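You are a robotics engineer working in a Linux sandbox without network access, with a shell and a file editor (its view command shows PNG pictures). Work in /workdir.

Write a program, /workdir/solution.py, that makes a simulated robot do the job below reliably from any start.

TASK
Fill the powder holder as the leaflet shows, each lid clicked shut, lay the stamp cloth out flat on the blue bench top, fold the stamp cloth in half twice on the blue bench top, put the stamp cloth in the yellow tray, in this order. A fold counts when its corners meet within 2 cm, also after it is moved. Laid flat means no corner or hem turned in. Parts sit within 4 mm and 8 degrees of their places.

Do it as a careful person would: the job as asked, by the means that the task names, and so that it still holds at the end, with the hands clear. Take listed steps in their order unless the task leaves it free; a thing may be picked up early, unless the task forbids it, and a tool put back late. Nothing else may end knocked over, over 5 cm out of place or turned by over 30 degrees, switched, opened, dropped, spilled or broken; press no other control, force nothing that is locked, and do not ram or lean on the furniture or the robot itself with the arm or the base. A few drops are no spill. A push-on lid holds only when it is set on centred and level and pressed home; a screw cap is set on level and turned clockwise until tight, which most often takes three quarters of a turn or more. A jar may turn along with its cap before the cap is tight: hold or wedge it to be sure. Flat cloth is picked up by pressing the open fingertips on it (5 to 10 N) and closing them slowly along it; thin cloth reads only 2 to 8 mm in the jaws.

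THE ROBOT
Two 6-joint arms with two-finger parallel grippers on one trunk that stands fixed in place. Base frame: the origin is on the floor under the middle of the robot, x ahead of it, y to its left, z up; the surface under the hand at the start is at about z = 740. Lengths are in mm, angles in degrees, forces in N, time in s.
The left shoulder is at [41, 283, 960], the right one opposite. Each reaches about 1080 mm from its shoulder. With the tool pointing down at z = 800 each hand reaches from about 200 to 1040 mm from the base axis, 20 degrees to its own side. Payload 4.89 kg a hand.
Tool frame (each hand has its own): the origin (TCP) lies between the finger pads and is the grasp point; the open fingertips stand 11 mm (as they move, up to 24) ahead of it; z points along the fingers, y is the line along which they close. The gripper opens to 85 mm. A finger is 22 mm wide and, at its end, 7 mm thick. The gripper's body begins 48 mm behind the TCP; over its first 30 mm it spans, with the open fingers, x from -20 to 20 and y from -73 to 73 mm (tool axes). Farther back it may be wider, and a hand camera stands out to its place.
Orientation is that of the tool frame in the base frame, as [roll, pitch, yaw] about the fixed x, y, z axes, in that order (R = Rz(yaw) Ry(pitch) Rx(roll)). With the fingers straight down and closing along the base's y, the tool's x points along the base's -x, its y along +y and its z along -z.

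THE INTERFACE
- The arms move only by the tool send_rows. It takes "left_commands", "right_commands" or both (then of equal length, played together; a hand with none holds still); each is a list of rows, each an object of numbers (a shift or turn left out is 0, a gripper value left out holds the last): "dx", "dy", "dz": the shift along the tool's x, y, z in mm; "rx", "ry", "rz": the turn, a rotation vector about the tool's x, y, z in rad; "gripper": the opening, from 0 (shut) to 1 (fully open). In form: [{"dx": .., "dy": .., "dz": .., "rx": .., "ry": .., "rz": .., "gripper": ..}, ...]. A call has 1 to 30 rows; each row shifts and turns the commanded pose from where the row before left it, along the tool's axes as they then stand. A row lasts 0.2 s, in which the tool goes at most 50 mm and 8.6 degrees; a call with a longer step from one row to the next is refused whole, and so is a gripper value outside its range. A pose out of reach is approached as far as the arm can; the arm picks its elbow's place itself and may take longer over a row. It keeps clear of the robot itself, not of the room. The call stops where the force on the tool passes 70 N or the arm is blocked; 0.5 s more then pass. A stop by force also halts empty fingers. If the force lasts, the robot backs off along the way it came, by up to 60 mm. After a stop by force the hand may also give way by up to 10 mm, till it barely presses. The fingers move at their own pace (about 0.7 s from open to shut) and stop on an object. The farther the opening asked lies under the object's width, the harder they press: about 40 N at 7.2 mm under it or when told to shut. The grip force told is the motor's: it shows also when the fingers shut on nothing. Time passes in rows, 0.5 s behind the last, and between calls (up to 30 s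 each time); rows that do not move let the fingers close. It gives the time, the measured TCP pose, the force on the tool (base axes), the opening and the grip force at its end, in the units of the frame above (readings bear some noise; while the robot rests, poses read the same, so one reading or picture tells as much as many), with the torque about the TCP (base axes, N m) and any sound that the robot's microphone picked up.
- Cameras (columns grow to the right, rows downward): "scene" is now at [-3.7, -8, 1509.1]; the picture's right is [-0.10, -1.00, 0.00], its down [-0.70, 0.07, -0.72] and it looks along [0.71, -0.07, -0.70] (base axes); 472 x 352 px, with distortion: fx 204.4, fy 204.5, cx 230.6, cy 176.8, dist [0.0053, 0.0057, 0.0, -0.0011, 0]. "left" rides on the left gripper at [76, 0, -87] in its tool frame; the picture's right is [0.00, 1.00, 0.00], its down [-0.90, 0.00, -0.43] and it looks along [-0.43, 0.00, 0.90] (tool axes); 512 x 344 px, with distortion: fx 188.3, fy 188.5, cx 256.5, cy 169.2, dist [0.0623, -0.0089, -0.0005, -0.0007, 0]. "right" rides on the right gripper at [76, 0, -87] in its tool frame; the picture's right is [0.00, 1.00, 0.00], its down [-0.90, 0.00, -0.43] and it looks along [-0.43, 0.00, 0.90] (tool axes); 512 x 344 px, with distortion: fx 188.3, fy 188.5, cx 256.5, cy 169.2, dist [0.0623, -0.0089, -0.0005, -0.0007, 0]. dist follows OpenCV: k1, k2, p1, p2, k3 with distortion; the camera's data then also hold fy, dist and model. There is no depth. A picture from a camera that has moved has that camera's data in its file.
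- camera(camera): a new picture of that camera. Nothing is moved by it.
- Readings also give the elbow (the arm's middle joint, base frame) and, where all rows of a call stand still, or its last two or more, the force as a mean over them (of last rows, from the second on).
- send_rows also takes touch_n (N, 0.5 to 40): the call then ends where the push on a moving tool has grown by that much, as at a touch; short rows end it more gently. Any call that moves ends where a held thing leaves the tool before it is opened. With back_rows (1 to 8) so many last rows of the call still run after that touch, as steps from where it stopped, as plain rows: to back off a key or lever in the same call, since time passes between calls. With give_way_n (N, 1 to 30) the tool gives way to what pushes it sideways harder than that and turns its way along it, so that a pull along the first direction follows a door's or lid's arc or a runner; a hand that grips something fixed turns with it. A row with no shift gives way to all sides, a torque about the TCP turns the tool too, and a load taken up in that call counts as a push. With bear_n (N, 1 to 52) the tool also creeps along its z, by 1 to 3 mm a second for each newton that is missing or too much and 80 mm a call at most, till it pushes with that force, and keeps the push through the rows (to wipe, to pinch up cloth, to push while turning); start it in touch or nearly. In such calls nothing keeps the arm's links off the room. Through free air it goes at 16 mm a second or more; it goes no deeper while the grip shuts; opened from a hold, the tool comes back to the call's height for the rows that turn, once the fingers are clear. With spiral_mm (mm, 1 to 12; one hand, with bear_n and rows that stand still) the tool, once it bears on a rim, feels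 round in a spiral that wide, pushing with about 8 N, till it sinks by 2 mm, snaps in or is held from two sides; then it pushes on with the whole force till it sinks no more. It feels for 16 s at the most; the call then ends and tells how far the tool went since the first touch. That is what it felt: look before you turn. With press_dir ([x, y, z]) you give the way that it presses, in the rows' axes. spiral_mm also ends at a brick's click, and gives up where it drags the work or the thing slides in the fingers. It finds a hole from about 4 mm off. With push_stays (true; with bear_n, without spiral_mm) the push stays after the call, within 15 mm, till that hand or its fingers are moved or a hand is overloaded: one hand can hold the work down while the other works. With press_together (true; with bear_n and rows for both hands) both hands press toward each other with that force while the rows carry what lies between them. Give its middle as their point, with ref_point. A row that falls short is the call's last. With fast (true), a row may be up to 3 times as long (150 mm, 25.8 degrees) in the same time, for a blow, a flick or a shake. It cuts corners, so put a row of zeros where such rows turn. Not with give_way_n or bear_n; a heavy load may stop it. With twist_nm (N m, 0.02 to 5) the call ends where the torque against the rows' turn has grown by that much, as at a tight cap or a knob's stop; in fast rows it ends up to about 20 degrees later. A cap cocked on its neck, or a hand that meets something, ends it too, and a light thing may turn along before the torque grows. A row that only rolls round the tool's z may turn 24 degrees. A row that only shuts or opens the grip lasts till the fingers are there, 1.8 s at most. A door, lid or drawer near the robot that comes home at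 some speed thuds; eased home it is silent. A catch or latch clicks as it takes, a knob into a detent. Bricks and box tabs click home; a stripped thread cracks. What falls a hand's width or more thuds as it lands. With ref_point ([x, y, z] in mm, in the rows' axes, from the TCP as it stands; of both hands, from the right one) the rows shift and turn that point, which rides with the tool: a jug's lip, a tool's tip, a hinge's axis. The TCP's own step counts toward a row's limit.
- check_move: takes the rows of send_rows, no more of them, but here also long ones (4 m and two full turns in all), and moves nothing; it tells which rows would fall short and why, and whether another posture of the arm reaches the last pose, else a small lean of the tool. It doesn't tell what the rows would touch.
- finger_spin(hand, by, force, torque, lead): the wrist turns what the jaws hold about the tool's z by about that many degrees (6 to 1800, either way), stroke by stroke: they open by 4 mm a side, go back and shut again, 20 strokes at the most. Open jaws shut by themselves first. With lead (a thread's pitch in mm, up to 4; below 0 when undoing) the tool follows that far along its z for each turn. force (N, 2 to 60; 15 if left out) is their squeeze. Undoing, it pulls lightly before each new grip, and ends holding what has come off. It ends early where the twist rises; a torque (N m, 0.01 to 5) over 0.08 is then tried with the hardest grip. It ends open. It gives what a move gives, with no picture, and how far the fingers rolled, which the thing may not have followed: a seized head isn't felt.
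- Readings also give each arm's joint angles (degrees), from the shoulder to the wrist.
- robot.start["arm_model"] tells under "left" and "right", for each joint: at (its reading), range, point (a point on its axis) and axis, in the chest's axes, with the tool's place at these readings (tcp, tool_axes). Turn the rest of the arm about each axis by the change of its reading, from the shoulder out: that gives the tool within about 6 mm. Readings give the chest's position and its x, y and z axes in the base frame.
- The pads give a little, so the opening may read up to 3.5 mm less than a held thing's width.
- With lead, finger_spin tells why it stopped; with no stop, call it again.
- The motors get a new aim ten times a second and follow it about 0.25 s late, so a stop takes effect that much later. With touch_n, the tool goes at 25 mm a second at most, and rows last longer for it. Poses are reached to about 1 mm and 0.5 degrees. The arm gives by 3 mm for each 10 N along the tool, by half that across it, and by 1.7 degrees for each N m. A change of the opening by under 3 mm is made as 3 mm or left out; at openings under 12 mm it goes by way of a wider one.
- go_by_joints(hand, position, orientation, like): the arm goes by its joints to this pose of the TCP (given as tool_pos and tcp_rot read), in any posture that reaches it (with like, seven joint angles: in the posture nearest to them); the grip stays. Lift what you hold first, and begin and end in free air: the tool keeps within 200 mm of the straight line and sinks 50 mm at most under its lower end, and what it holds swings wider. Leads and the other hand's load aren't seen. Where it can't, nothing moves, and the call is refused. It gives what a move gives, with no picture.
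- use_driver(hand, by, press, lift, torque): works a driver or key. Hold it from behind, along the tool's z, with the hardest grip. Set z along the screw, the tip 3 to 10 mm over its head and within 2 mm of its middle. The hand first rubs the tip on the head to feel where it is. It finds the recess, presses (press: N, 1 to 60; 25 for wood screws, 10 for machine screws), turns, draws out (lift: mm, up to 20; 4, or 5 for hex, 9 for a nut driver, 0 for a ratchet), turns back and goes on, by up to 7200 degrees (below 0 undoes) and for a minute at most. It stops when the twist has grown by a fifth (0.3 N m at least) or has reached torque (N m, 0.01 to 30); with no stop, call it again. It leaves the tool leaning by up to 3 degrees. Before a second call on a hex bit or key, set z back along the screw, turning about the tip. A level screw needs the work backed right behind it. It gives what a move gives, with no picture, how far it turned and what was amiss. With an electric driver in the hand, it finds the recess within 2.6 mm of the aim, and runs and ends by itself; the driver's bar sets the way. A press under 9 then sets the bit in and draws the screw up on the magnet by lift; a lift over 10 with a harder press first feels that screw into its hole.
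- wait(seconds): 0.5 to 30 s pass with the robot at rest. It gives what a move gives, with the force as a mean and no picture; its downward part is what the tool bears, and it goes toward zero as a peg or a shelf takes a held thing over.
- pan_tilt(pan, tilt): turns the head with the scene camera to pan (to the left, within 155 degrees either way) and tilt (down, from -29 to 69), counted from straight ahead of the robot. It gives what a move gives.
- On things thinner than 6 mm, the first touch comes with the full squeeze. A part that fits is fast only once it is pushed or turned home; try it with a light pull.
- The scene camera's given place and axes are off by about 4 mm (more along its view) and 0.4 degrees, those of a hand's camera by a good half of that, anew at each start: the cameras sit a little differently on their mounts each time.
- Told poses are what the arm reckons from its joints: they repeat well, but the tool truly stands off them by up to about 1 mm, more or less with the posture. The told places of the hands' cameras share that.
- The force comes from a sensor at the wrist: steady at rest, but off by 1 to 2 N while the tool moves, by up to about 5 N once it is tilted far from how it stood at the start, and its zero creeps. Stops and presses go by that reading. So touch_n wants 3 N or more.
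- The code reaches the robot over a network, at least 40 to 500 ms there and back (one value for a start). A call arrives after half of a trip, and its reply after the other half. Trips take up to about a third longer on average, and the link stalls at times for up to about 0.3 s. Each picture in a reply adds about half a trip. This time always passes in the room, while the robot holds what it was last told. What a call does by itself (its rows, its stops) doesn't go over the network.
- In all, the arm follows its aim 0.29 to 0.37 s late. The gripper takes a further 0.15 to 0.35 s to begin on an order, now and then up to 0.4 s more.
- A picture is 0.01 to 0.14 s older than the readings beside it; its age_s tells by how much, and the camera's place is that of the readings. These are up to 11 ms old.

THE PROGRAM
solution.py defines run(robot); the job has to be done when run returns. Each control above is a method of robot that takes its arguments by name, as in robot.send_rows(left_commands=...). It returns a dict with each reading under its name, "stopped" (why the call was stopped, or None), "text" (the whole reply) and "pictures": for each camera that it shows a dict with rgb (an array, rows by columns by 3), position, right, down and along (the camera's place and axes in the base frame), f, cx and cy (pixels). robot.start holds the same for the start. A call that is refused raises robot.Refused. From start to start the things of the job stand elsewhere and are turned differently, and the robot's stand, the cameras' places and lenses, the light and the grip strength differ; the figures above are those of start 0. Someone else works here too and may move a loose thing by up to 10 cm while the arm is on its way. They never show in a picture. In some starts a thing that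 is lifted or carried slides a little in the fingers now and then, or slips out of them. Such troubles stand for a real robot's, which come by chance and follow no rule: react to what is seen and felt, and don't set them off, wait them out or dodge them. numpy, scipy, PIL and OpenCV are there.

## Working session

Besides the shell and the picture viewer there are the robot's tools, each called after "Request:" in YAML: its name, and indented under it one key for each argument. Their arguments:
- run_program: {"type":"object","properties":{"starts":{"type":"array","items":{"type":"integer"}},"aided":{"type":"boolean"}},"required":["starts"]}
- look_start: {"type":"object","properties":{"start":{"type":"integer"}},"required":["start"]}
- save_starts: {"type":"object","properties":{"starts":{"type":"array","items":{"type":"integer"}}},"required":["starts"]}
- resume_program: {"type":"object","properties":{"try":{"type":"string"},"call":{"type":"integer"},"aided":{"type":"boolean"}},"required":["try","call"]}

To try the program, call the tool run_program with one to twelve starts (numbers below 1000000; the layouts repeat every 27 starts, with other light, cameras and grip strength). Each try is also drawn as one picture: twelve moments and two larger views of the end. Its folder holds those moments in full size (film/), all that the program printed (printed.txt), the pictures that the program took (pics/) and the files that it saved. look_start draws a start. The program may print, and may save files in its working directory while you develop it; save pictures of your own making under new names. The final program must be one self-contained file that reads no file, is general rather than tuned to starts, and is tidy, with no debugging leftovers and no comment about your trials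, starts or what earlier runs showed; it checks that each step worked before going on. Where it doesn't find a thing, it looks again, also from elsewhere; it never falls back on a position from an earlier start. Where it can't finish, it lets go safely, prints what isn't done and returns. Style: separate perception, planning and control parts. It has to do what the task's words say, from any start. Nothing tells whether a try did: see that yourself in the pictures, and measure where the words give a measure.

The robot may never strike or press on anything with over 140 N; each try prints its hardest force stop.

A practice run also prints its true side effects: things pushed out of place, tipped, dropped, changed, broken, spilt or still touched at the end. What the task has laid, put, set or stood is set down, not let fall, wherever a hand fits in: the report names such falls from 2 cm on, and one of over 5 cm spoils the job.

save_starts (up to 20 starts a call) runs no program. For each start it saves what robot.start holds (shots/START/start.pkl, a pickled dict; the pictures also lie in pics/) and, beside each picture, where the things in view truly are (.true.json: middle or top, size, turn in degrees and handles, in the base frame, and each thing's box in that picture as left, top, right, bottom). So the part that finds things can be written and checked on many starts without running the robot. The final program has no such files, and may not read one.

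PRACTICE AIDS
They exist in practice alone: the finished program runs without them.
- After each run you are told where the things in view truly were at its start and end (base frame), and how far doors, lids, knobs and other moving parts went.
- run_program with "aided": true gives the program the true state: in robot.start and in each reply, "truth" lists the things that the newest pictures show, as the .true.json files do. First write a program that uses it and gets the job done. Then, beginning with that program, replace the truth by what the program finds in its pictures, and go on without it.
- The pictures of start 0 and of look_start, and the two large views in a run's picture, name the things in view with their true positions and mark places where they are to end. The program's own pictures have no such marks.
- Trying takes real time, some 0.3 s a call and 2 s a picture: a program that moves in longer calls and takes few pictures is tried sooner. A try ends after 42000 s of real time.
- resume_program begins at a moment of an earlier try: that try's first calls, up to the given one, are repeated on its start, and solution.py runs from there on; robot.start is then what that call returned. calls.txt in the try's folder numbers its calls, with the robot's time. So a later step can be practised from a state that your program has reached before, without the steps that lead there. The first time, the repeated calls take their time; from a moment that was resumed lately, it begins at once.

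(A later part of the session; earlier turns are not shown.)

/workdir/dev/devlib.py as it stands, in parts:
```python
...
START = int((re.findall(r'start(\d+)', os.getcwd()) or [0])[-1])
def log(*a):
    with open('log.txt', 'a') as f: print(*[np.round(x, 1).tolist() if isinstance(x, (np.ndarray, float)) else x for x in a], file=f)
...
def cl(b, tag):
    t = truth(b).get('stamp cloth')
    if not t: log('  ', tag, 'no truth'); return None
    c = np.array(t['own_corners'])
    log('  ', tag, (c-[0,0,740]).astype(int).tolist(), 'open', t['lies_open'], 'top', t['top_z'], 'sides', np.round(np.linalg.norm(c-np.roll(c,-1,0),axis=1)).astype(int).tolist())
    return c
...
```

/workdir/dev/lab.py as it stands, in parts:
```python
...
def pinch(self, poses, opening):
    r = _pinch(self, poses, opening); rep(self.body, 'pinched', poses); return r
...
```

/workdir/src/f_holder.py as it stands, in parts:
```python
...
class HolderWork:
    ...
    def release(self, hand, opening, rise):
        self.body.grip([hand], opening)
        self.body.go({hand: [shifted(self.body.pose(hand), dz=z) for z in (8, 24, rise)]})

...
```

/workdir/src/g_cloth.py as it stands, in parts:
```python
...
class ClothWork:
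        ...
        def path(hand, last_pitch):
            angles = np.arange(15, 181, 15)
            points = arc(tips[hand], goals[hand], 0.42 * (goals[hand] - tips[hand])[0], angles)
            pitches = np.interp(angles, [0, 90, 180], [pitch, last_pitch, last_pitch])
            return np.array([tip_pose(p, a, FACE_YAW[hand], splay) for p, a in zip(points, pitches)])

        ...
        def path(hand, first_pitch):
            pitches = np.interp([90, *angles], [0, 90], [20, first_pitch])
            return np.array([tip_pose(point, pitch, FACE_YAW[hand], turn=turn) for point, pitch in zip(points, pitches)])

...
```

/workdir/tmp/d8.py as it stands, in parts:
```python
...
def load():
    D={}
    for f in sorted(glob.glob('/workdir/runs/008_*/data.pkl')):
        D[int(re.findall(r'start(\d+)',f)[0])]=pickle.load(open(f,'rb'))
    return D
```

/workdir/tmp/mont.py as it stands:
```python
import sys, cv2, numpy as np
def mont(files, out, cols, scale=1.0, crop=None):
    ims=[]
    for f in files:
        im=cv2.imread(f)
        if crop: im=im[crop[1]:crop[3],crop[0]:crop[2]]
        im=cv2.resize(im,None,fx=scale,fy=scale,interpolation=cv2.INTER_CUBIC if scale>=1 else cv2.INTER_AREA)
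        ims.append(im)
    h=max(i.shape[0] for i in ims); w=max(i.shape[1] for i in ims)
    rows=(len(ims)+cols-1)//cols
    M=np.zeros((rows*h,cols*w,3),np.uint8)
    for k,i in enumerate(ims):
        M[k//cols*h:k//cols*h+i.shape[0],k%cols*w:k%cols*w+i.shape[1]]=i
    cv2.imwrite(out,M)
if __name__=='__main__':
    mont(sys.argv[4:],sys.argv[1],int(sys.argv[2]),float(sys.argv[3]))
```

```bash
cd /workdir; cat > dev/cl.sh <<'E'
#!/bin/bash
# cloth part of logs: dev/cl.sh RUN START...
r=$1; shift; for s in "$@"; do echo == $s; sed -n '/CLOTH line/,$p' /workdir/runs/${r}_start$s/log.txt | grep -v -E '^  File|^    [a-z~^ ]|Traceback|^END|^$|^survey|^CLOTH|Runtime' | sed -E 's/ e -?[0-9.]+$//; s/ p[0-9]+ t/ t/; s/\.0\b//g; s/, /,/g; s/ open / o/; s/ top / h/' | cut -c1-${W:-200}; done
E
chmod +x dev/cl.sh; dev/cl.sh 017 597 598 599 601
```

```text
== 597
L00 t398 0.378 [198,57,241,229] g43 | [[132,-82,2],[214,-104,1],[191,-271,6],[-12,-231,16]] o0.38 h44 d [84,168,207,207,198,259]
  pinch ('heap',[[804,-94],[771,-253]],[[12,0],[141,0]])
  trail 153 -> 196 220 [3.5,3.2] [3.5,3.2]
L01 t439 0.667 [246,162,233,240] g21 | [[64,101,6],[217,140,1],[242,-132,2],[10,-92,1]] o0.68 h41 d [157,273,235,200,293,310]
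LAY_BY_HEM
  tow [-66,0] 17
L02 t455 0.831 [281,236,232,237] g25 | [[-26,103,0],[178,186,5],[215,-97,1],[-21,-100,-5]] o0.84 h21 d [220,285,236,203,313,348]
  take 65 [2.3,1.7] [8,1]
  trail 207 -> 215 277 [2.3,1.7] [2.3,1.7]
L03 t485 0.854 [252,244,248,244] g5 | [[317,90,1],[72,89,1],[71,-120,5],[318,-115,1]] o0.86 h7 d [245,209,247,205,323,319]
LAY_BY_HEM
  tow [-91,0] -1
L04 t500 0.849 [252,243,247,243] g5 | [[228,86,1],[-17,88,-1],[-22,-119,3],[226,-119,1]] o0.85 h5 d [245,207,248,205,323,319]
  take 65 [2.9,2] [4,-2]
  trail 209 -> 212 277 [2.3,2] [2.9,2]
L05 t531 0.859 [245,248,247,251] g5 | [[66,88,4],[309,92,3],[319,-111,1],[73,-118,1]] o0.85 h8 d [243,203,246,206,321,315]
LAY_BY_HEM
  tow [-90,0] -2
L06 t546 0.856 [248,246,252,243] g5 | [[-19,88,3],[224,83,3],[225,-121,1],[-21,-118,-4]] o0.86 h8 d [243,204,246,206,321,316]
  take 65 [2.3,2] [4,0]
  trail 211 -> 211 277 [2.3,2] [2.3,2]
L07 t576 0.854 [247,244,251,245] g5 | [[309,89,1],[65,81,1],[72,-126,5],[319,-115,1]] o0.85 h6 d [244,207,247,204,320,320]
  pinch ('hem',[[898,99],[680,91]],[[2,0],[0,10]])
  trail 209 -> 204 246 [4.9,4.9] [4.3,4.9]
L08 t616 0.716 [251,209,243,206] g5 | [[270,121,3],[277,-124,5],[86,-128,1],[80,117,1]] o0.7 h22 d [245,191,245,190,309,311]
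LAY_BY_HEM
  tow [-103,0] -1
L09 t632 0.699 [247,206,243,201] g6 | [[170,117,3],[171,-127,5],[-20,-128,-2],[-19,117,-6]] o0.7 h22 d [244,191,245,189,310,309]
  take 65 [2,1.7] [9,2]
  trail 204 -> 201 277 [1.7,1.7] [1.7,1.7]
L10 t662 1.002 [291,244,297,245] g6 | [[22,128,11],[26,-117,13],[315,-113,5],[314,131,1]] o1 h15 d [245,289,244,292,379,380]
FOLD
  tow [-40,0] -2
L11 t677 1.003 [295,245,293,244] g4 | [[-7,129,11],[-16,-116,13],[273,-128,5],[285,116,1]] o1 h15 d [245,289,244,292,380,380]
  tow [-4,0] 2
L12 t690 1.002 [296,244,290,246] g5 | [[-14,128,10],[-18,-116,12],[271,-124,5],[279,121,1]] o0.99 h14 d [244,289,245,293,380,380]
  take 65 [1.7,2] [3,3]
L13 t712 0.461 [249,135,248,131] g7 | [[242,122,4],[216,-115,4],[263,-125,4],[281,119,1]] o0.47 h18 d [238,48,244,39,247,242]
  pinch ('hem',[[781,117],[767,-106]],[[-92,0],[84,0]])
  trail 213 -> 222 252 [2,2.9] [2,2.9]
L14 t751 0.585 [259,175,243,159] g11 | [[173,129,3],[165,-116,1],[121,-128,1],[114,117,1]] o0.59 h14 d [245,45,245,60,262,238]
LAY_BY_HEM
  tow [-139,0] -2
L15 t768 0.576 [254,172,246,157] g9 | [[38,127,2],[23,-118,1],[-20,-128,-3],[-18,117,-8]] o0.6 h14 d [245,44,245,57,261,238]
  take 65 [1.7,1.7] [4,2]
  trail 205 -> 206 277 [1.7,1.7] [1.7,1.7]
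== 598
L00 t525 0.351 [226,44,216,221] g35 | [[134,-119,1],[209,-151,1],[217,-294,13],[13,-228,37]] o0.35 h44 d [81,143,215,166,194,213]
  pinch ('heap',[[849,-143],[851,-280]],[[-22,20],[140,0]])
  trail 150 -> 201 220 [4,2.4] [4,2.4]
L01 t571 0.753 [272,145,295,251] g17 | [[106,204,1],[221,142,1],[239,-123,3],[6,-68,1]] o0.75 h45 d [130,265,239,289,353,300]
  pinch ('hem',[[675,-39],[871,-87]],[[-11,10],[-2,0]])
  trail 192 -> 192 246 [2.4,2.4] [2.4,2.4]
L02 t611 0.874 [245,249,265,242] g7 | [[20,114,5],[46,-123,14],[250,-111,3],[250,137,5]] o0.86 h15 d [238,204,248,231,321,330]
LAY_BY_HEM
  tow [-52,0] -5
L03 t626 0.868 [264,241,246,246] g7 | [[-21,114,-1],[-18,-121,11],[190,-128,3],[211,119,5]] o0.88 h15 d [235,208,247,232,321,331]
  take 65 [1.6,2] [-1,2]
  trail 200 -> 203 277 [1.6,2] [1.6,2]
L04 t659 1.010 [295,244,294,247] g5 | [[298,135,1],[313,-108,1],[19,-129,1],[1,117,1]] o1 h6 d [243,294,246,297,384,384]
FOLD
  tow [-29,0] -4
L05 t676 1.007 [293,244,293,247] g5 | [[278,117,1],[276,-127,1],[-18,-129,0],[-19,117,-4]] o0.99 h6 d [244,294,246,297,384,382]
  take 65 [1.6,1.6] [1,-1]
L06 t698 0.511 [245,148,250,148] g4 | [[278,116,1],[277,-128,1],[278,-129,7],[277,118,3]] o0.52 h7 d [244,6,247,3,245,246]
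FOLD
  shove [-229,-107] 90
L07 t715 0.498 [243,148,242,146] g5 | [[-20,90,-9],[220,79,1],[220,80,7],[-25,89,-3]] o0.51 h7 d [240,6,245,7,240,245]
  take 65 [2.8,12] [5,-1]
L08 t739 0.236 [206,115,148,100] g40 | [[188,42,8],[211,82,1],[212,82,7],[194,40,13]] o0.24 h26 d [46,6,46,8,46,46]
  pinch ('heap',[[800,61],[782,-60]],[[-67,10],[30,0]])
   ! 757.7 stopped in row 3 (right hand): the held thing left the tool; the commanded pose is now the measured one []
  trail 150 -> 149 220 [4,0] [4,0]
L09 t781 0.272 [155,128,187,113] g21 | [[140,103,9],[173,165,7],[198,160,1],[145,101,1]] o0.27 h63 d [70,26,79,9,81,70]
  pinch ('heap',[[831,137],[792,14]],[[-71,10],[28,0]])
  trail 150 -> 244 220 [2,2.4] [2,2.8]
L10 t824 0.373 [90,219,240,193] g26 | [[107,-72,1],[219,129,2],[61,-71,1],[156,-110,1]] o0.36 h31 d [230,254,102,62,46,247]
  pinch ('hem',[[870,91],[747,-62]],[[21,0],[81,0]])
  trail 186 -> 192 246 [3.2,2] [3.2,2]
   ! 861.3 None ['right hand out of reach,approached as far as the arm can: row 4 (row 4: joint 3 at its end (1 is at the shoul']
L11 t866 0.780 [242,228,243,237] g13 | [[67,65,3],[286,106,37],[256,-106,24],[40,-105,7]] o0.77 h37 d [225,214,216,172,255,325]
  pinch ('hem',[[702,-67],[911,-75]],[[-0,20],[-4,10]])
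  trail 199 -> 206 238 [7.6,2.8] [2,2.8]
== 599
L00 t465 0.318 [214,93,100,217] g57 | [[160,-41,3],[222,-78,1],[203,-237,12],[39,-135,1]] o0.33 h59 d [72,160,193,153,200,191]
  pinch ('heap',[[822,-68],[789,-222]],[[-9,0],[136,0]])
  trail 150 -> 199 220 [3.1,2.7] [3.1,2.7]
L01 t502 0.692 [250,183,230,232] g24 | [[58,119,7],[228,110,1],[251,-103,7],[15,-82,1]] o0.7 h35 d [170,214,237,205,294,286]
LAY_BY_HEM
  tow [-65,0] 13
L02 t518 0.806 [250,228,235,248] g9 | [[-26,118,1],[181,135,1],[223,-81,3],[-22,-84,-1]] o0.8 h23 d [207,220,245,202,318,298]
  take 65 [2.4,2] [0,3]
  trail 207 -> 212 277 [2.4,2] [2.7,2]
L03 t551 0.855 [249,245,249,245] g4 | [[312,94,1],[66,84,2],[69,-123,3],[317,-112,1]] o0.85 h9 d [246,207,248,206,325,318]
LAY_BY_HEM
  tow [-87,0] -2
L04 t566 0.839 [248,245,250,237] g5 | [[229,85,1],[-17,85,-3],[-17,-120,-11],[226,-120,1]] o0.85 h7 d [246,205,243,205,320,317]
  tow [-4,0] -2
L05 t580 0.832 [250,244,250,231] g5 | [[226,81,1],[-18,85,-5],[-24,-121,-12],[219,-125,1]] o0.83 h7 d [244,206,243,206,321,316]
  take 65 [2.4,2.4] [4,-1]
  trail 207 -> 210 277 [2.4,2.4] [2.4,2.4]
L06 t610 0.852 [245,253,245,244] g8 | [[67,90,3],[312,81,4],[313,-114,9],[70,-117,1]] o0.84 h15 d [245,195,243,207,319,312]
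LAY_BY_HEM
  tow [-90,0] -1
L07 t625 0.854 [245,252,245,247] g6 | [[-16,89,3],[228,80,4],[226,-118,10],[-18,-116,0]] o0.86 h15 d [244,198,244,205,318,314]
  tow [-5,0] 0
L08 t640 0.848 [247,243,251,245] g6 | [[-21,90,1],[223,79,4],[221,-119,10],[-22,-116,-4]] o0.86 h15 d [244,198,243,206,319,313]
  take 65 [2.4,2] [0,2]
  trail 211 -> 212 277 [2.4,2] [2.4,2]
L09 t672 0.855 [251,243,250,244] g4 | [[304,95,1],[57,76,1],[73,-127,9],[317,-111,1]] o0.86 h9 d [247,203,244,206,320,320]
LAY_BY_HEM
  tow [-84,0] -5
L10 t689 0.848 [250,246,253,238] g5 | [[229,76,1],[-19,77,-2],[-16,-128,-9],[225,-130,1]] o0.85 h6 d [248,205,241,206,318,319]
  tow [-4,0] -2
L11 t703 0.840 [250,245,252,233] g5 | [[226,71,1],[-20,78,-3],[-23,-126,-10],[218,-135,1]] o0.84 h5 d [246,204,241,206,317,319]
  take 65 [2.4,2.4] [0,0]
  trail 209 -> 210 277 [2.4,2.4] [2.4,2.4]
L12 t733 0.851 [247,244,252,245] g9 | [[59,79,3],[304,91,3],[305,-113,19],[73,-127,1]] o0.85 h19 d [245,204,233,206,312,317]
LAY_BY_HEM
  tow [-85,0] -4
L13 t748 0.847 [249,244,250,244] g10 | [[-20,79,-3],[224,77,3],[212,-128,19],[-20,-126,-4]] o0.85 h19 d [244,205,233,205,311,317]
  take 65 [2.4,2] [0,0]
  trail 209 -> 210 277 [2.4,2] [2.7,2]
L14 t781 0.855 [249,244,252,245] g5 | [[317,92,1],[70,90,1],[70,-117,5],[317,-111,1]] o0.85 h7 d [247,207,247,203,323,318]
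  pinch ('hem',[[902,-73],[684,-81]],[[-15,20],[4,20]])
  trail 208 -> 210 238 [2.4,3.1] [2.4,4.1]
L15 t817 0.853 [233,244,259,247] g23 | [[9,105,1],[25,-140,3],[254,-124,1],[237,121,1]] o0.85 h19 d [245,229,245,228,335,336]
LAY_BY_HEM
  tow [-38,0] -4
L16 t833 0.896 [261,248,261,242] g5 | [[-15,107,1],[-18,-139,2],[221,-140,1],[222,105,1]] o0.9 h12 d [246,239,245,237,341,342]
  tow [-4,0] 1
L17 t848 0.896 [262,248,260,242] g5 | [[-15,107,1],[-18,-138,2],[221,-140,1],[222,105,1]] o0.9 h12 d [245,239,245,237,341,341]
  tow [-4,0] 1
L18 t862 0.896 [261,247,261,243] g5 | [[-15,107,1],[-19,-137,2],[219,-140,1],[222,104,1]] o0.9 h12 d [244,238,244,237,340,340]
   TROUBLE ('the cloth does not slide to the edge',)  pic 75
== 601
L00 t421 0.298 [210,125,109,161] g20 | [[149,-15,1],[209,-52,1],[200,-205,17],[58,-99,1]] o0.31 h62 d [70,154,177,123,197,158]
  pinch ('heap',[[813,-43],[789,-190]],[[-17,0],[132,0]])
  trail 150 -> 181 220 [4.5,2.8] [4.5,2.8]
L01 t458 0.621 [246,133,242,247] g29 | [[114,141,11],[235,96,1],[244,-103,4],[9,-53,1]] o0.62 h37 d [129,199,240,220,276,270]
  pinch ('hem',[[833,-70],[630,-23]],[[-2,10],[-10,20]])
  trail 198 -> 218 246 [2,2] [2,2]
L02 t498 0.904 [272,246,259,240] g8 | [[20,-141,1],[14,96,2],[252,114,4],[261,-131,1]] o0.89 h12 d [237,238,245,241,344,335]
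LAY_BY_HEM
  tow [-39,0] -1
L03 t513 0.905 [259,241,274,243] g9 | [[-20,-139,-8],[-14,99,1],[226,102,4],[225,-143,1]] o0.89 h15 d [238,240,245,245,344,340]
  tow [-5,0] 1
L04 t528 0.905 [260,240,273,244] g7 | [[-21,-138,-9],[-18,100,-2],[222,103,4],[225,-143,1]] o0.89 h15 d [238,240,246,246,342,343]
  take 65 [1.7,1.7] [4,-1]
  trail 199 -> 203 277 [1.7,1.7] [1.7,1.7]
L05 t560 1.014 [297,244,296,246] g4 | [[304,-112,2],[299,130,1],[3,130,5],[7,-116,2]] o1 h7 d [242,296,246,297,386,381]
FOLD
  tow [-22,0] -1
L06 t575 1.013 [295,246,297,244] g4 | [[278,-120,2],[281,122,1],[-15,131,4],[-19,-115,2]] o0.99 h7 d [242,296,246,297,385,382]
  take 65 [1.7,1.7] [1,-2]
L07 t598 0.506 [249,144,248,147] g7 | [[272,-121,1],[278,122,1],[280,127,1],[282,-119,1]] o0.51 h15 d [243,5,246,10,248,241]
FOLD
  shove [-238,-118] 90
L08 t612 0.512 [245,147,248,150] g6 | [[226,67,1],[-16,80,-2],[-20,83,-2],[223,76,1]] o0.51 h15 d [242,5,243,9,246,239]
  shove [-3,0] 3
L09 t624 0.510 [246,147,245,150] g7 | [[221,75,1],[-21,80,-4],[-25,82,-4],[218,84,1]] o0.5 h15 d [242,4,243,9,246,239]
  take 65 [2.5,2.5] [6,2]
L10 t649 0.272 [147,137,153,123] g8 | [[224,74,1],[230,77,10],[245,78,3],[221,83,1]] o0.27 h23 d [11,16,24,9,21,14]
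  pinch ('heap',[[827,62],[818,-52]],[[-122,0],[136,10]])
   TROUBLE ("the hands are in each other's way",)  pic 59
L11 t667 0.271 [147,136,151,123] g9 | [[224,74,1],[230,77,10],[245,78,3],[221,83,1]] o0.27 h23 d [11,16,24,9,21,14]
  pinch ('heap',[[827,63],[818,-51]],[[-121,0],[136,10]])
   TROUBLE ("the hands are in each other's way",)  pic 66
L12 t687 0.272 [147,137,152,122] g8 | [[224,74,1],[230,77,10],[245,78,3],[221,83,1]] o0.27 h23 d [11,16,24,9,21,14]
  pinch ('heap',[[827,62],[818,-52]],[[-121,0],[138,10]])
   TROUBLE ("the hands are in each other's way",)  pic 73
L13 t708 0.271 [146,136,153,124] g8 | [[224,74,1],[230,77,10],[245,78,3],[221,83,1]] o0.27 h23 d [11,16,24,9,21,14]
  pinch ('heap',[[736,68],[730,-40]],[[-56,10],[68,0]])
   ! 732.8 stopped in row 3 (right hand): the force on the tool passed its limit at 72 N (the readings are from after the []
  trail 150 -> 119 220 [3.9,3.6] [3.9,3.1]
L14 t750 0.284 [107,144,182,162] g27 | [[121,40,1],[212,90,1],[164,76,1],[154,66,2]] o0.28 h35 d [103,50,14,42,56,62]
  pinch ('heap',[[747,30],[797,-57]],[[-41,10],[92,0]])
   ! 769.5 stopped in row 7 (right hand): the held thing left the tool; the commanded pose is now the measured one []
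  trail 150 -> 148 220 [2,3.6] [2,0]
L15 t791 0.393 [215,143,237,172] g57 | [[214,121,9],[107,142,1],[-5,14,3],[73,143,1]] o0.4 h51 d [109,170,150,142,243,34]
  pinch ('heap',[[669,112],[624,24]],[[-96,0],[41,10]])
  trail 150 -> 183 220 [3.6,2.8] [2,2.8]
```

```bash
cd /workdir; dev/cl.sh 017 602 603 604 605
```

```text
== 602
L00 t573 0.294 [177,43,180,195] g48 | [[143,-47,1],[210,-88,1],[192,-234,15],[13,-163,25]] o0.3 h56 d [78,147,192,175,193,212]
  pinch ('heap',[[809,-76],[777,-219]],[[-13,0],[136,0]])
  trail 150 -> 192 220 [3.6,2.9] [3.6,2.9]
L01 t612 0.656 [258,136,289,231] g26 | [[136,201,1],[230,119,1],[239,-104,15],[21,-66,1]] o0.66 h40 d [124,223,221,290,322,279]
  pinch ('hem',[[821,117],[805,-87]],[[-91,0],[88,0]])
  trail 195 -> 205 246 [3.6,3.2] [4,3.2]
L02 t655 0.608 [283,163,197,213] g14 | [[130,102,14],[281,134,1],[309,-115,8],[97,-90,1]] o0.6 h33 d [154,250,213,195,281,289]
  pinch ('heap',[[749,89],[719,-75]],[[-45,0],[36,0]])
  trail 157 -> 168 220 [2.5,1.5] [2.5,1.5]
L03 t697 0.368 [247,119,191,109] g55 | [[257,150,4],[166,88,7],[157,-124,6],[221,-103,6]] o0.39 h42 d [110,212,67,255,291,198]
  pinch ('hem',[[776,92],[790,-104]],[[-105,0],[90,0]])
  trail 186 -> 273 246 [1.5,3.2] [1.5,3.2]
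L04 t737 0.565 [297,125,290,156] g11 | [[155,143,1],[195,80,21],[248,-159,3],[161,-151,1]] o0.56 h22 d [77,245,87,294,316,234]
  pinch ('hem',[[787,130],[792,-136]],[[-87,0],[89,0]])
  trail 255 -> 269 194 [2.9,2.1] [2.9,2.1]
L05 t775 0.863 [292,210,294,213] g25 | [[198,142,30],[35,126,22],[21,-146,8],[198,-141,12]] o0.85 h30 d [163,272,177,283,338,312]
  pinch ('hem',[[790,137],[801,-129]],[[-90,0],[88,0]])
  trail 257 -> 266 188 [2.9,2.9] [2.9,2.9]
L06 t816 0.810 [300,177,290,222] g21 | [[227,145,18],[66,132,22],[40,-140,8],[242,-137,31]] o0.79 h31 d [161,273,203,282,341,321]
  pinch ('hem',[[798,133],[816,-132]],[[-87,0],[95,0]])
  trail 256 -> 265 180 [6.5,3.2] [6.5,3.2]
L07 t854 0.702 [291,162,290,180] g25 | [[232,146,3],[81,137,22],[60,-134,8],[250,-126,29]] o0.7 h29 d [152,272,191,273,328,312]
  pinch ('hem',[[785,142],[829,-116]],[[-83,0],[83,0]])
  trail 252 -> 270 188 [2.5,3.2] [2.5,3.2]
L08 t890 0.630 [313,129,285,181] g20 | [[191,137,3],[112,139,22],[68,-128,9],[222,-133,1]] o0.62 h22 d [81,270,154,271,292,294]
  pinch ('hem',[[785,141],[805,-137]],[[-88,0],[88,0]])
  trail 260 -> 280 188 [4.4,2.1] [4.4,2.1]
L09 t929 0.526 [313,98,276,161] g13 | [[202,138,8],[150,147,22],[72,-111,8],[174,-136,9]] o0.52 h27 d [54,269,105,275,280,284]
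  pinch ('hem',[[793,149],[795,-127]],[[-92,0],[86,0]])
  trail 260 -> 291 180 [3.6,11.2] [3.6,10.8]
== 603
L00 t443 0.326 [213,138,70,205] g48 | [[160,-41,3],[222,-78,1],[201,-237,12],[34,-133,1]] o0.34 h60 d [72,160,197,156,200,195]
  pinch ('heap',[[822,-68],[787,-222]],[[-9,0],[131,0]])
  trail 150 -> 202 220 [4,3.5] [4,3.5]
L01 t486 0.753 [233,182,301,238] g17 | [[85,209,1],[227,119,1],[255,-96,8],[20,-78,1]] o0.75 h31 d [168,216,235,294,349,285]
LAY_BY_HEM
  tow [-75,-5] 13
L02 t502 0.883 [243,231,291,251] g11 | [[-23,202,-9],[178,142,1],[227,-77,2],[-18,-83,0]] o0.89 h28 d [210,224,245,285,374,298]
  take 65 [2,1.5] [3,0]
  trail 244 -> 252 219 [2,1.5] [2,1.5]
L03 t534 1.009 [295,244,295,246] g9 | [[257,158,2],[16,167,1],[-6,-127,1],[241,-137,3]] o1 h10 d [241,294,247,295,387,378]
  pinch ('hem',[[829,-103],[608,-92]],[[-5,10],[-1,20]])
  trail 212 -> 220 246 [1.5,2.5] [1.5,2]
L04 t575 0.901 [256,244,268,247] g9 | [[17,123,1],[17,-119,1],[261,-131,1],[241,117,1]] o0.89 h14 d [242,244,248,224,352,325]
LAY_BY_HEM
  tow [-39,0] 0
L05 t591 0.904 [258,244,269,246] g8 | [[-21,123,-5],[-22,-119,-2],[220,-131,1],[213,116,1]] o0.9 h14 d [242,242,247,234,350,332]
  take 65 [2,2] [2,3]
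  trail 202 -> 201 277 [2,2] [2,2]
L06 t624 1.008 [295,242,297,246] g4 | [[313,131,1],[312,-110,5],[19,-119,1],[16,129,2]] o1 h5 d [241,293,248,297,385,380]
FOLD
  tow [-35,0] 0
L07 t640 1.007 [296,246,294,244] g4 | [[280,129,1],[277,-113,5],[-17,-118,-1],[-17,128,0]] o1 h5 d [242,294,246,297,386,380]
  take 65 [1.5,1.5] [2,0]
L08 t663 0.512 [248,149,246,147] g4 | [[278,129,1],[276,-114,2],[273,-120,8],[282,127,4]] o0.51 h13 d [243,9,247,5,249,241]
FOLD
  shove [-237,-118] 90
L09 t677 0.505 [245,151,240,148] g5 | [[-24,82,-11],[215,77,2],[221,74,7],[-25,84,-3]] o0.5 h12 d [239,8,246,8,245,240]
  take 65 [3.2,8.5] [6,-1]
L10 t699 0.276 [152,135,151,129] g9 | [[226,73,6],[198,82,1],[202,81,4],[230,73,1]] o0.29 h20 d [29,5,29,6,25,33]
  pinch ('heap',[[720,56],[725,-51]],[[-68,0],[51,10]])
  trail 150 -> 131 220 [4.8,2.8] [0,2.8]
L11 t748 0.272 [153,145,132,144] g23 | [[173,-39,9],[122,35,3],[106,37,5],[116,-17,9]] o0.27 h32 d [90,16,55,61,101,52]
  pinch ('heap',[[732,16],[836,-65]],[[-39,10],[135,0]])
  trail 150 -> 145 220 [2.8,4.8] [2.8,4]
L12 t783 0.260 [235,204,87,89] g44 | [[130,-10,2],[256,117,21],[242,111,27],[141,24,4]] o0.26 h41 d [179,16,135,35,166,148]
  pinch ('heap',[[853,93],[857,-65]],[[-134,0],[140,0]])
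  trail 150 -> 160 220 [4,3.2] [4,3.2]
== 604
L00 t454 0.383 [274,78,181,285] g86 | [[194,-46,6],[251,-87,1],[221,-236,1],[45,-108,1]] o0.38 h53 d [70,151,217,161,191,207]
  pinch ('heap',[[805,-68],[667,-115]],[[-65,20],[-20,0]])
  trail 150 -> 190 220 [6.8,2] [6.5,2]
L01 t504 0.483 [190,130,253,216] g17 | [[176,118,34],[194,187,1],[69,3,1],[226,-105,2]] o0.47 h42 d [78,222,190,230,160,293]
  pinch ('hem',[[820,166],[704,-6]],[[34,0],[52,0]])
  trail 198 -> 264 246 [5.1,2.4] [3.1,2.4]
L02 t548 0.462 [281,7,272,245] g42 | [[252,139,1],[209,114,3],[246,-134,6],[79,-48,1]] o0.45 h44 d [49,250,187,254,273,207]
  pinch ('heap',[[889,118],[864,-114]],[[8,0],[-64,0]])
  trail 223 -> 281 220 [2,2.7] [2,2.4]
L03 t595 0.714 [195,234,340,253] g49 | [[181,205,1],[221,83,24],[255,-143,15],[48,-57,1]] o0.7 h39 d [130,228,224,293,356,223]
LAY_BY_HEM
  tow [-136,-13] 27
L04 t616 0.735 [202,222,320,251] g28 | [[-20,209,1],[77,120,23],[206,-72,16],[-21,-85,-5]] o0.74 h25 d [133,231,228,294,360,228]
  take 65 [2,2] [1,3]
  trail 255 -> 258 219 [1.7,2] [1.7,2]
L05 t650 1.001 [294,243,293,247] g7 | [[245,160,5],[7,141,10],[15,-148,1],[259,-134,4]] o1 h11 d [238,289,244,294,384,373]
FOLD
  tow [-24,0] -2
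L06 t667 0.998 [295,242,293,246] g10 | [[228,152,5],[-12,141,9],[-11,-147,-5],[230,-143,5]] o1 h11 d [240,288,241,295,382,373]
  take 65 [1.7,1.4] [3,1]
L07 t691 0.504 [292,125,302,120] g12 | [[231,151,5],[226,149,6],[216,-139,17],[229,-143,1]] o0.5 h18 d [5,288,21,294,290,292]
FOLD
  shove [-193,-143] 92
L08 t707 0.502 [300,124,288,123] g11 | [[-21,83,-1],[-20,77,3],[266,64,18],[270,74,1]] o0.51 h18 d [7,286,20,291,288,290]
  shove [-4,0] 4
L09 t720 0.500 [299,125,287,122] g12 | [[-29,81,-7],[-28,75,-1],[258,78,18],[263,89,1]] o0.49 h18 d [8,286,20,292,288,291]
  take 65 [10.5,2.4] [1,3]
L10 t744 0.274 [158,130,153,124] g13 | [[263,104,9],[281,97,2],[259,95,4],[262,88,1]] o0.28 h20 d [20,22,8,17,11,21]
  pinch ('heap',[[744,78],[862,81]],[[-45,0],[81,30]])
   ! 764.9 stopped in row 7 (left hand): the held thing left the tool; the commanded pose is now the measured one []
  trail 150 -> 150 220 [1.4,2] [0,1.7]
L11 t792 0.353 [269,104,306,117] g60 | [[238,-68,1],[141,-52,1],[-6,-53,-31],[41,-5,1]] o0.37 h30 d [98,150,74,206,246,110]
  shove [35,0] 0
L12 t808 0.379 [272,119,343,107] g59 | [[272,-66,1],[176,-52,1],[-9,-50,-34],[67,-6,1]] o0.39 h32 d [97,188,94,213,283,118]
  shove [35,0] 0
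L13 t824 0.393 [303,129,347,96] g67 | [[305,-64,1],[210,-52,1],[-9,-28,-17],[96,-8,1]] o0.4 h37 d [95,221,108,216,316,122]
  shove [35,0] 0
== 605
L00 t463 0.328 [211,26,207,212] g41 | [[158,-85,11],[223,-129,1],[195,-279,1],[15,-187,1]] o0.34 h52 d [79,152,202,175,197,215]
  pinch ('heap',[[871,-120],[829,-258]],[[-23,20],[125,0]])
  trail 150 -> 212 220 [2.3,2.3] [2.3,2.3]
L01 t504 0.905 [285,203,293,250] g27 | [[24,193,1],[204,131,1],[247,-110,4],[8,-101,1]] o0.9 h33 d [190,244,239,294,376,303]
LAY_BY_HEM
  tow [-38,0] 3
L02 t518 0.944 [282,238,292,240] g26 | [[-22,192,-4],[198,138,1],[219,-100,1],[-23,-100,-3]] o0.95 h23 d [226,238,242,292,378,324]
  take 65 [2.3,2.7] [2,0]
  trail 252 -> 255 219 [2,2] [2,2]
L03 t547 1.010 [294,246,293,246] g6 | [[260,169,1],[15,165,11],[13,-126,4],[259,-124,1]] o1 h11 d [245,291,246,293,384,378]
FOLD
  tow [-29,0] 0
L04 t560 1.006 [296,245,292,245] g4 | [[233,168,1],[-13,165,9],[-17,-125,1],[230,-126,1]] o1 h9 d [246,290,247,294,385,379]
  take 65 [1.6,1.6] [5,2]
L05 t581 0.521 [296,121,300,130] g6 | [[223,169,1],[231,172,3],[257,-122,1],[238,-124,1]] o0.53 h17 d [8,295,19,293,292,296]
LAY_BY_HEM
  tow [-144,0] -4
L06 t598 0.513 [298,124,299,123] g6 | [[89,162,1],[97,165,3],[105,-131,1],[86,-132,1]] o0.52 h11 d [8,296,19,294,293,297]
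  take 65 [3.1,12.1] [3,2]
  trail 263 -> 267 219 [2.3,11.7] [2.3,2.3]
L07 t628 0.514 [296,118,302,127] g6 | [[141,178,2],[137,173,1],[126,-123,3],[120,-117,3]] o0.51 h12 d [6,296,8,295,301,290]
  pinch ('hem',[[819,161],[806,-110]],[[-91,0],[85,0]])
  trail 260 -> 272 194 [2.7,2.7] [2.7,2.7]
L08 t665 0.881 [298,214,291,214] g3 | [[195,172,5],[9,163,3],[13,-127,4],[197,-126,8]] o0.89 h8 d [186,290,184,298,350,344]
LAY_BY_HEM
  tow [-31,0] -1
L09 t680 0.878 [297,215,291,212] g3 | [[168,168,5],[-19,163,1],[-21,-127,3],[165,-129,7]] o0.9 h7 d [187,290,186,297,350,345]
  take 65 [2,2] [1,2]
  trail 253 -> 256 219 [1.6,1.6] [1.6,1.6]
L10 t708 1.016 [295,247,297,244] g3 | [[-4,168,1],[244,169,1],[246,-126,3],[0,-131,1]] o1 h7 d [248,295,246,299,385,386]
  shove [14,0] 0
L11 t719 1.007 [298,243,293,244] g3 | [[8,164,1],[255,169,1],[258,-127,2],[11,-129,1]] o1 h6 d [247,296,247,293,383,385]
FOLD
  tow [-28,0] -1
L12 t733 1.007 [296,245,291,245] g3 | [[-18,164,0],[230,166,1],[230,-131,2],[-18,-129,-1]] o1 h7 d [248,297,248,293,385,385]
  take 65 [1.6,1.6] [2,1]
L13 t755 0.450 [300,108,303,106] g5 | [[192,167,6],[233,165,1],[234,-130,1],[194,-130,11]] o0.47 h15 d [41,295,41,297,299,297]
LAY_BY_HEM
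  tow [-147,0] 0
L14 t771 0.437 [302,103,300,105] g6 | [[43,166,5],[85,165,1],[86,-131,1],[47,-131,11]] o0.45 h11 d [42,296,40,297,300,298]
  take 65 [3.1,10.9] [5,2]
  trail 263 -> 264 219 [2.3,10.9] [2.3,10.9]
L15 t802 0.522 [296,122,303,128] g8 | [[139,178,1],[140,172,8],[135,-125,2],[121,-120,1]] o0.52 h16 d [9,297,14,298,303,292]
  pinch ('hem',[[827,161],[812,-109]],[[-91,0],[85,0]])
  trail 260 -> 273 180 [11.3,10.5] [11.3,10.5]
L16 t837 0.854 [299,196,295,216] g4 | [[20,180,1],[177,165,6],[195,-130,5],[8,-117,1]] o0.84 h16 d [157,295,187,297,356,328]
LAY_BY_HEM
  tow [-35,0] 2
L17 t851 0.851 [296,196,295,217] g5 | [[-19,180,1],[138,171,6],[169,-122,5],[-21,-116,-3]] o0.83 h16 d [157,294,190,296,355,328]
  take 65 [1.6,2] [2,2]
  trail 256 -> 257 219 [1.6,2] [1.6,2]
```

```bash
cd /workdir; t(){ echo runs/017_start$1/top_$2.png; }; python3 tmp/mont.py tmp/a.png 6 0.8 $(t 602 01) $(t 602 02) $(t 602 04) $(t 602 05) $(t 602 06) $(t 602 09) $(t 597 01) $(t 597 03) $(t 597 13) $(t 605 05) $(t 605 13) $(t 598 08) $(t 600 08) $(t 600 10) $(t 594 10) $(t 601 10) $(t 603 10) $(t 604 10)
```

```text
(no output)
```

View /workdir/tmp/a.png

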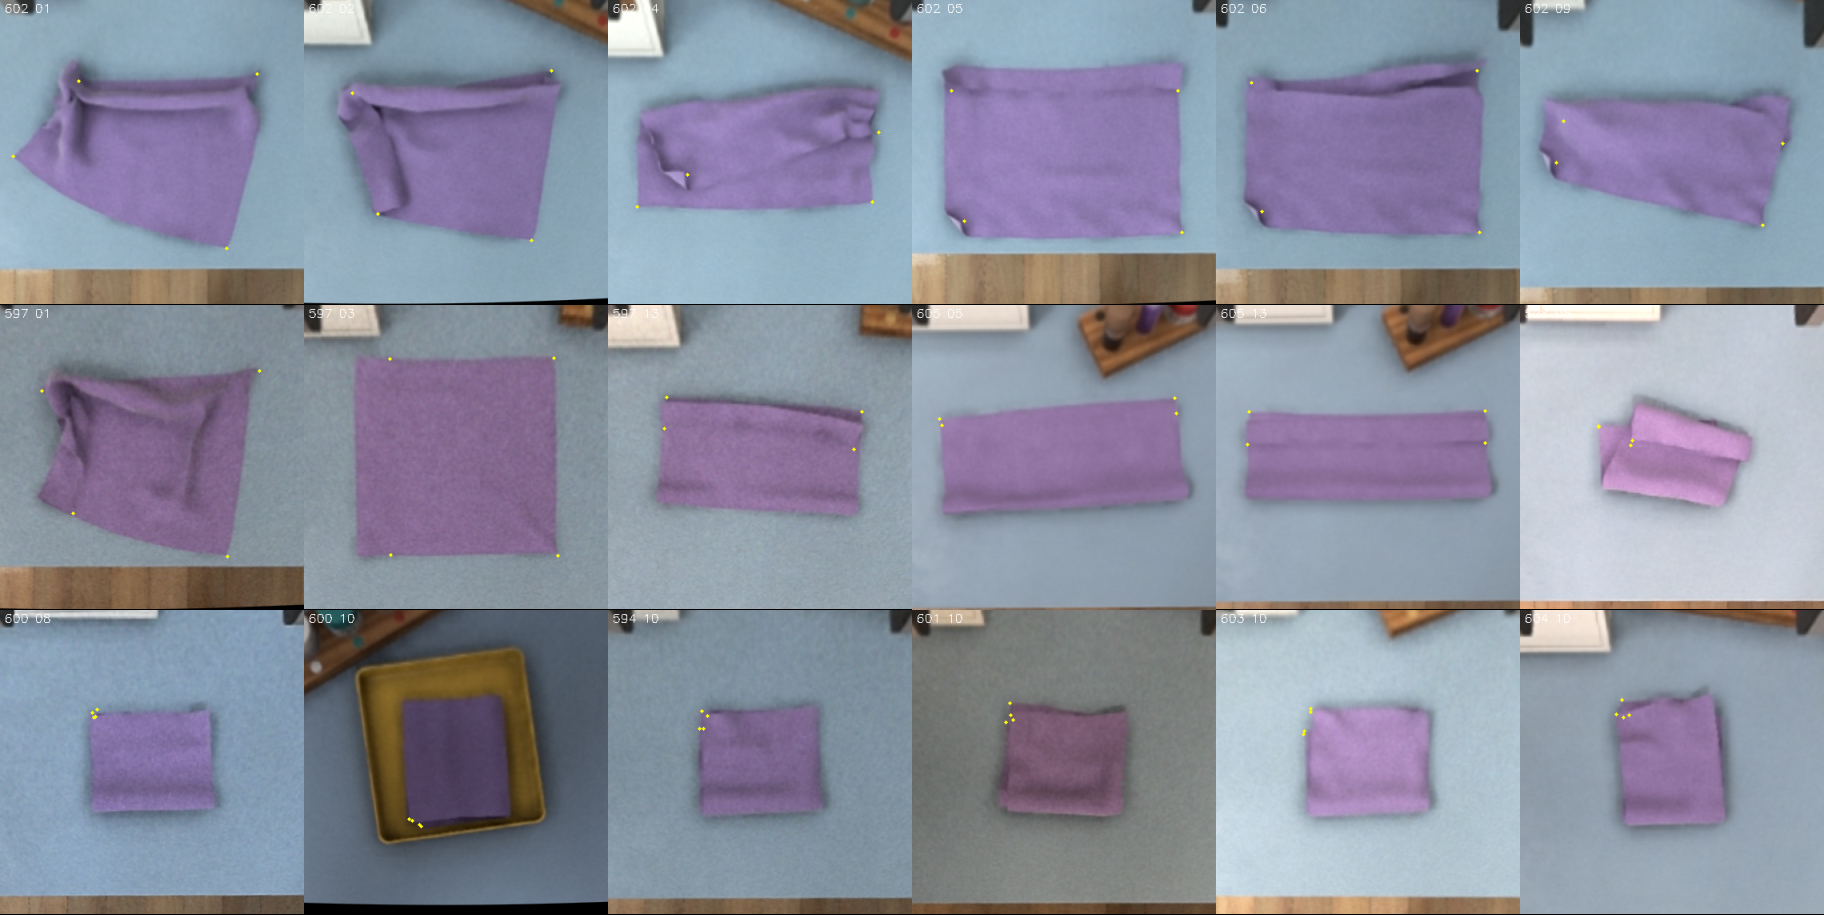

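```bash
cd /workdir
sed -n '/brush/,$p' runs/017_start596/log.txt | cut -c1-160 | head -24; python3 - <<'E'
import pickle,glob,numpy as np
for s in (595,597,598,603):
    last=None
    for f in sorted(glob.glob(f'/workdir/runs/017_start{s}/pic_*.pkl')):
        p=pickle.load(open(f,'rb')); t=p['truth'].get('powder leaflet')
        if t:
            c=(t['centre'],t['yaw'])
            if last is None or c!=last[0]: print(s,f[-7:-4],round(p['clock']),c,'prev',last and last[1:])
            last=(c,f[-7:-4],round(p['clock']))
E
```

```text
399 brush l10 err[-0.8, -1.6] w28.9 T[0.2, -0.2, -0.4] seen 1.00
   TROUBLE ('the holder is not where it was',)  pic 47
survey [] pic 53 front 600.5 worst 0
   TROUBLE ('the holder is not where it was',)  pic 54
survey [] pic 60 front 600.5 worst 0
   TROUBLE ('the holder is not where it was',)  pic 61
survey [] pic 67 front 600.5 worst 0
   TROUBLE ('the holder is not where it was',)  pic 68
survey [] pic 74 front 600.5 worst 0
   TROUBLE ('the holder is not where it was',)  pic 75
survey [] pic 81 front 600.5 worst 0
   TROUBLE ('the holder is not where it was',)  pic 82
survey [] pic 88 front 600.5 worst 0
   TROUBLE ('the holder is not where it was',)  pic 89
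survey [] pic 95 front 600.5 worst 0
   TROUBLE ('the holder is not where it was',)  pic 96
survey [] pic 102 front 600.5 worst 0
   TROUBLE ('it did not succeed in several attempts',)  pic 102
Traceback (most recent call last):
  File "solution.py", line 1807, in run
    try: _run(robot)
         ~~~~^^^^^^^
  File "solution.py", line 1695, in run
    persist(body, world, lambda: holder.slide(parking_cost(world), 0.2), ['holder'], 8)
595 001 3 ([1036.0, 316.0, 873.0], -88.0) prev None
597 001 2 ([1036.0, 312.0, 873.0], -89.0) prev None
598 005 8 ([1094.0, 216.0, 873.0], -91.0) prev None
603 001 2 ([1040.0, 302.0, 873.0], -89.0) prev None
```

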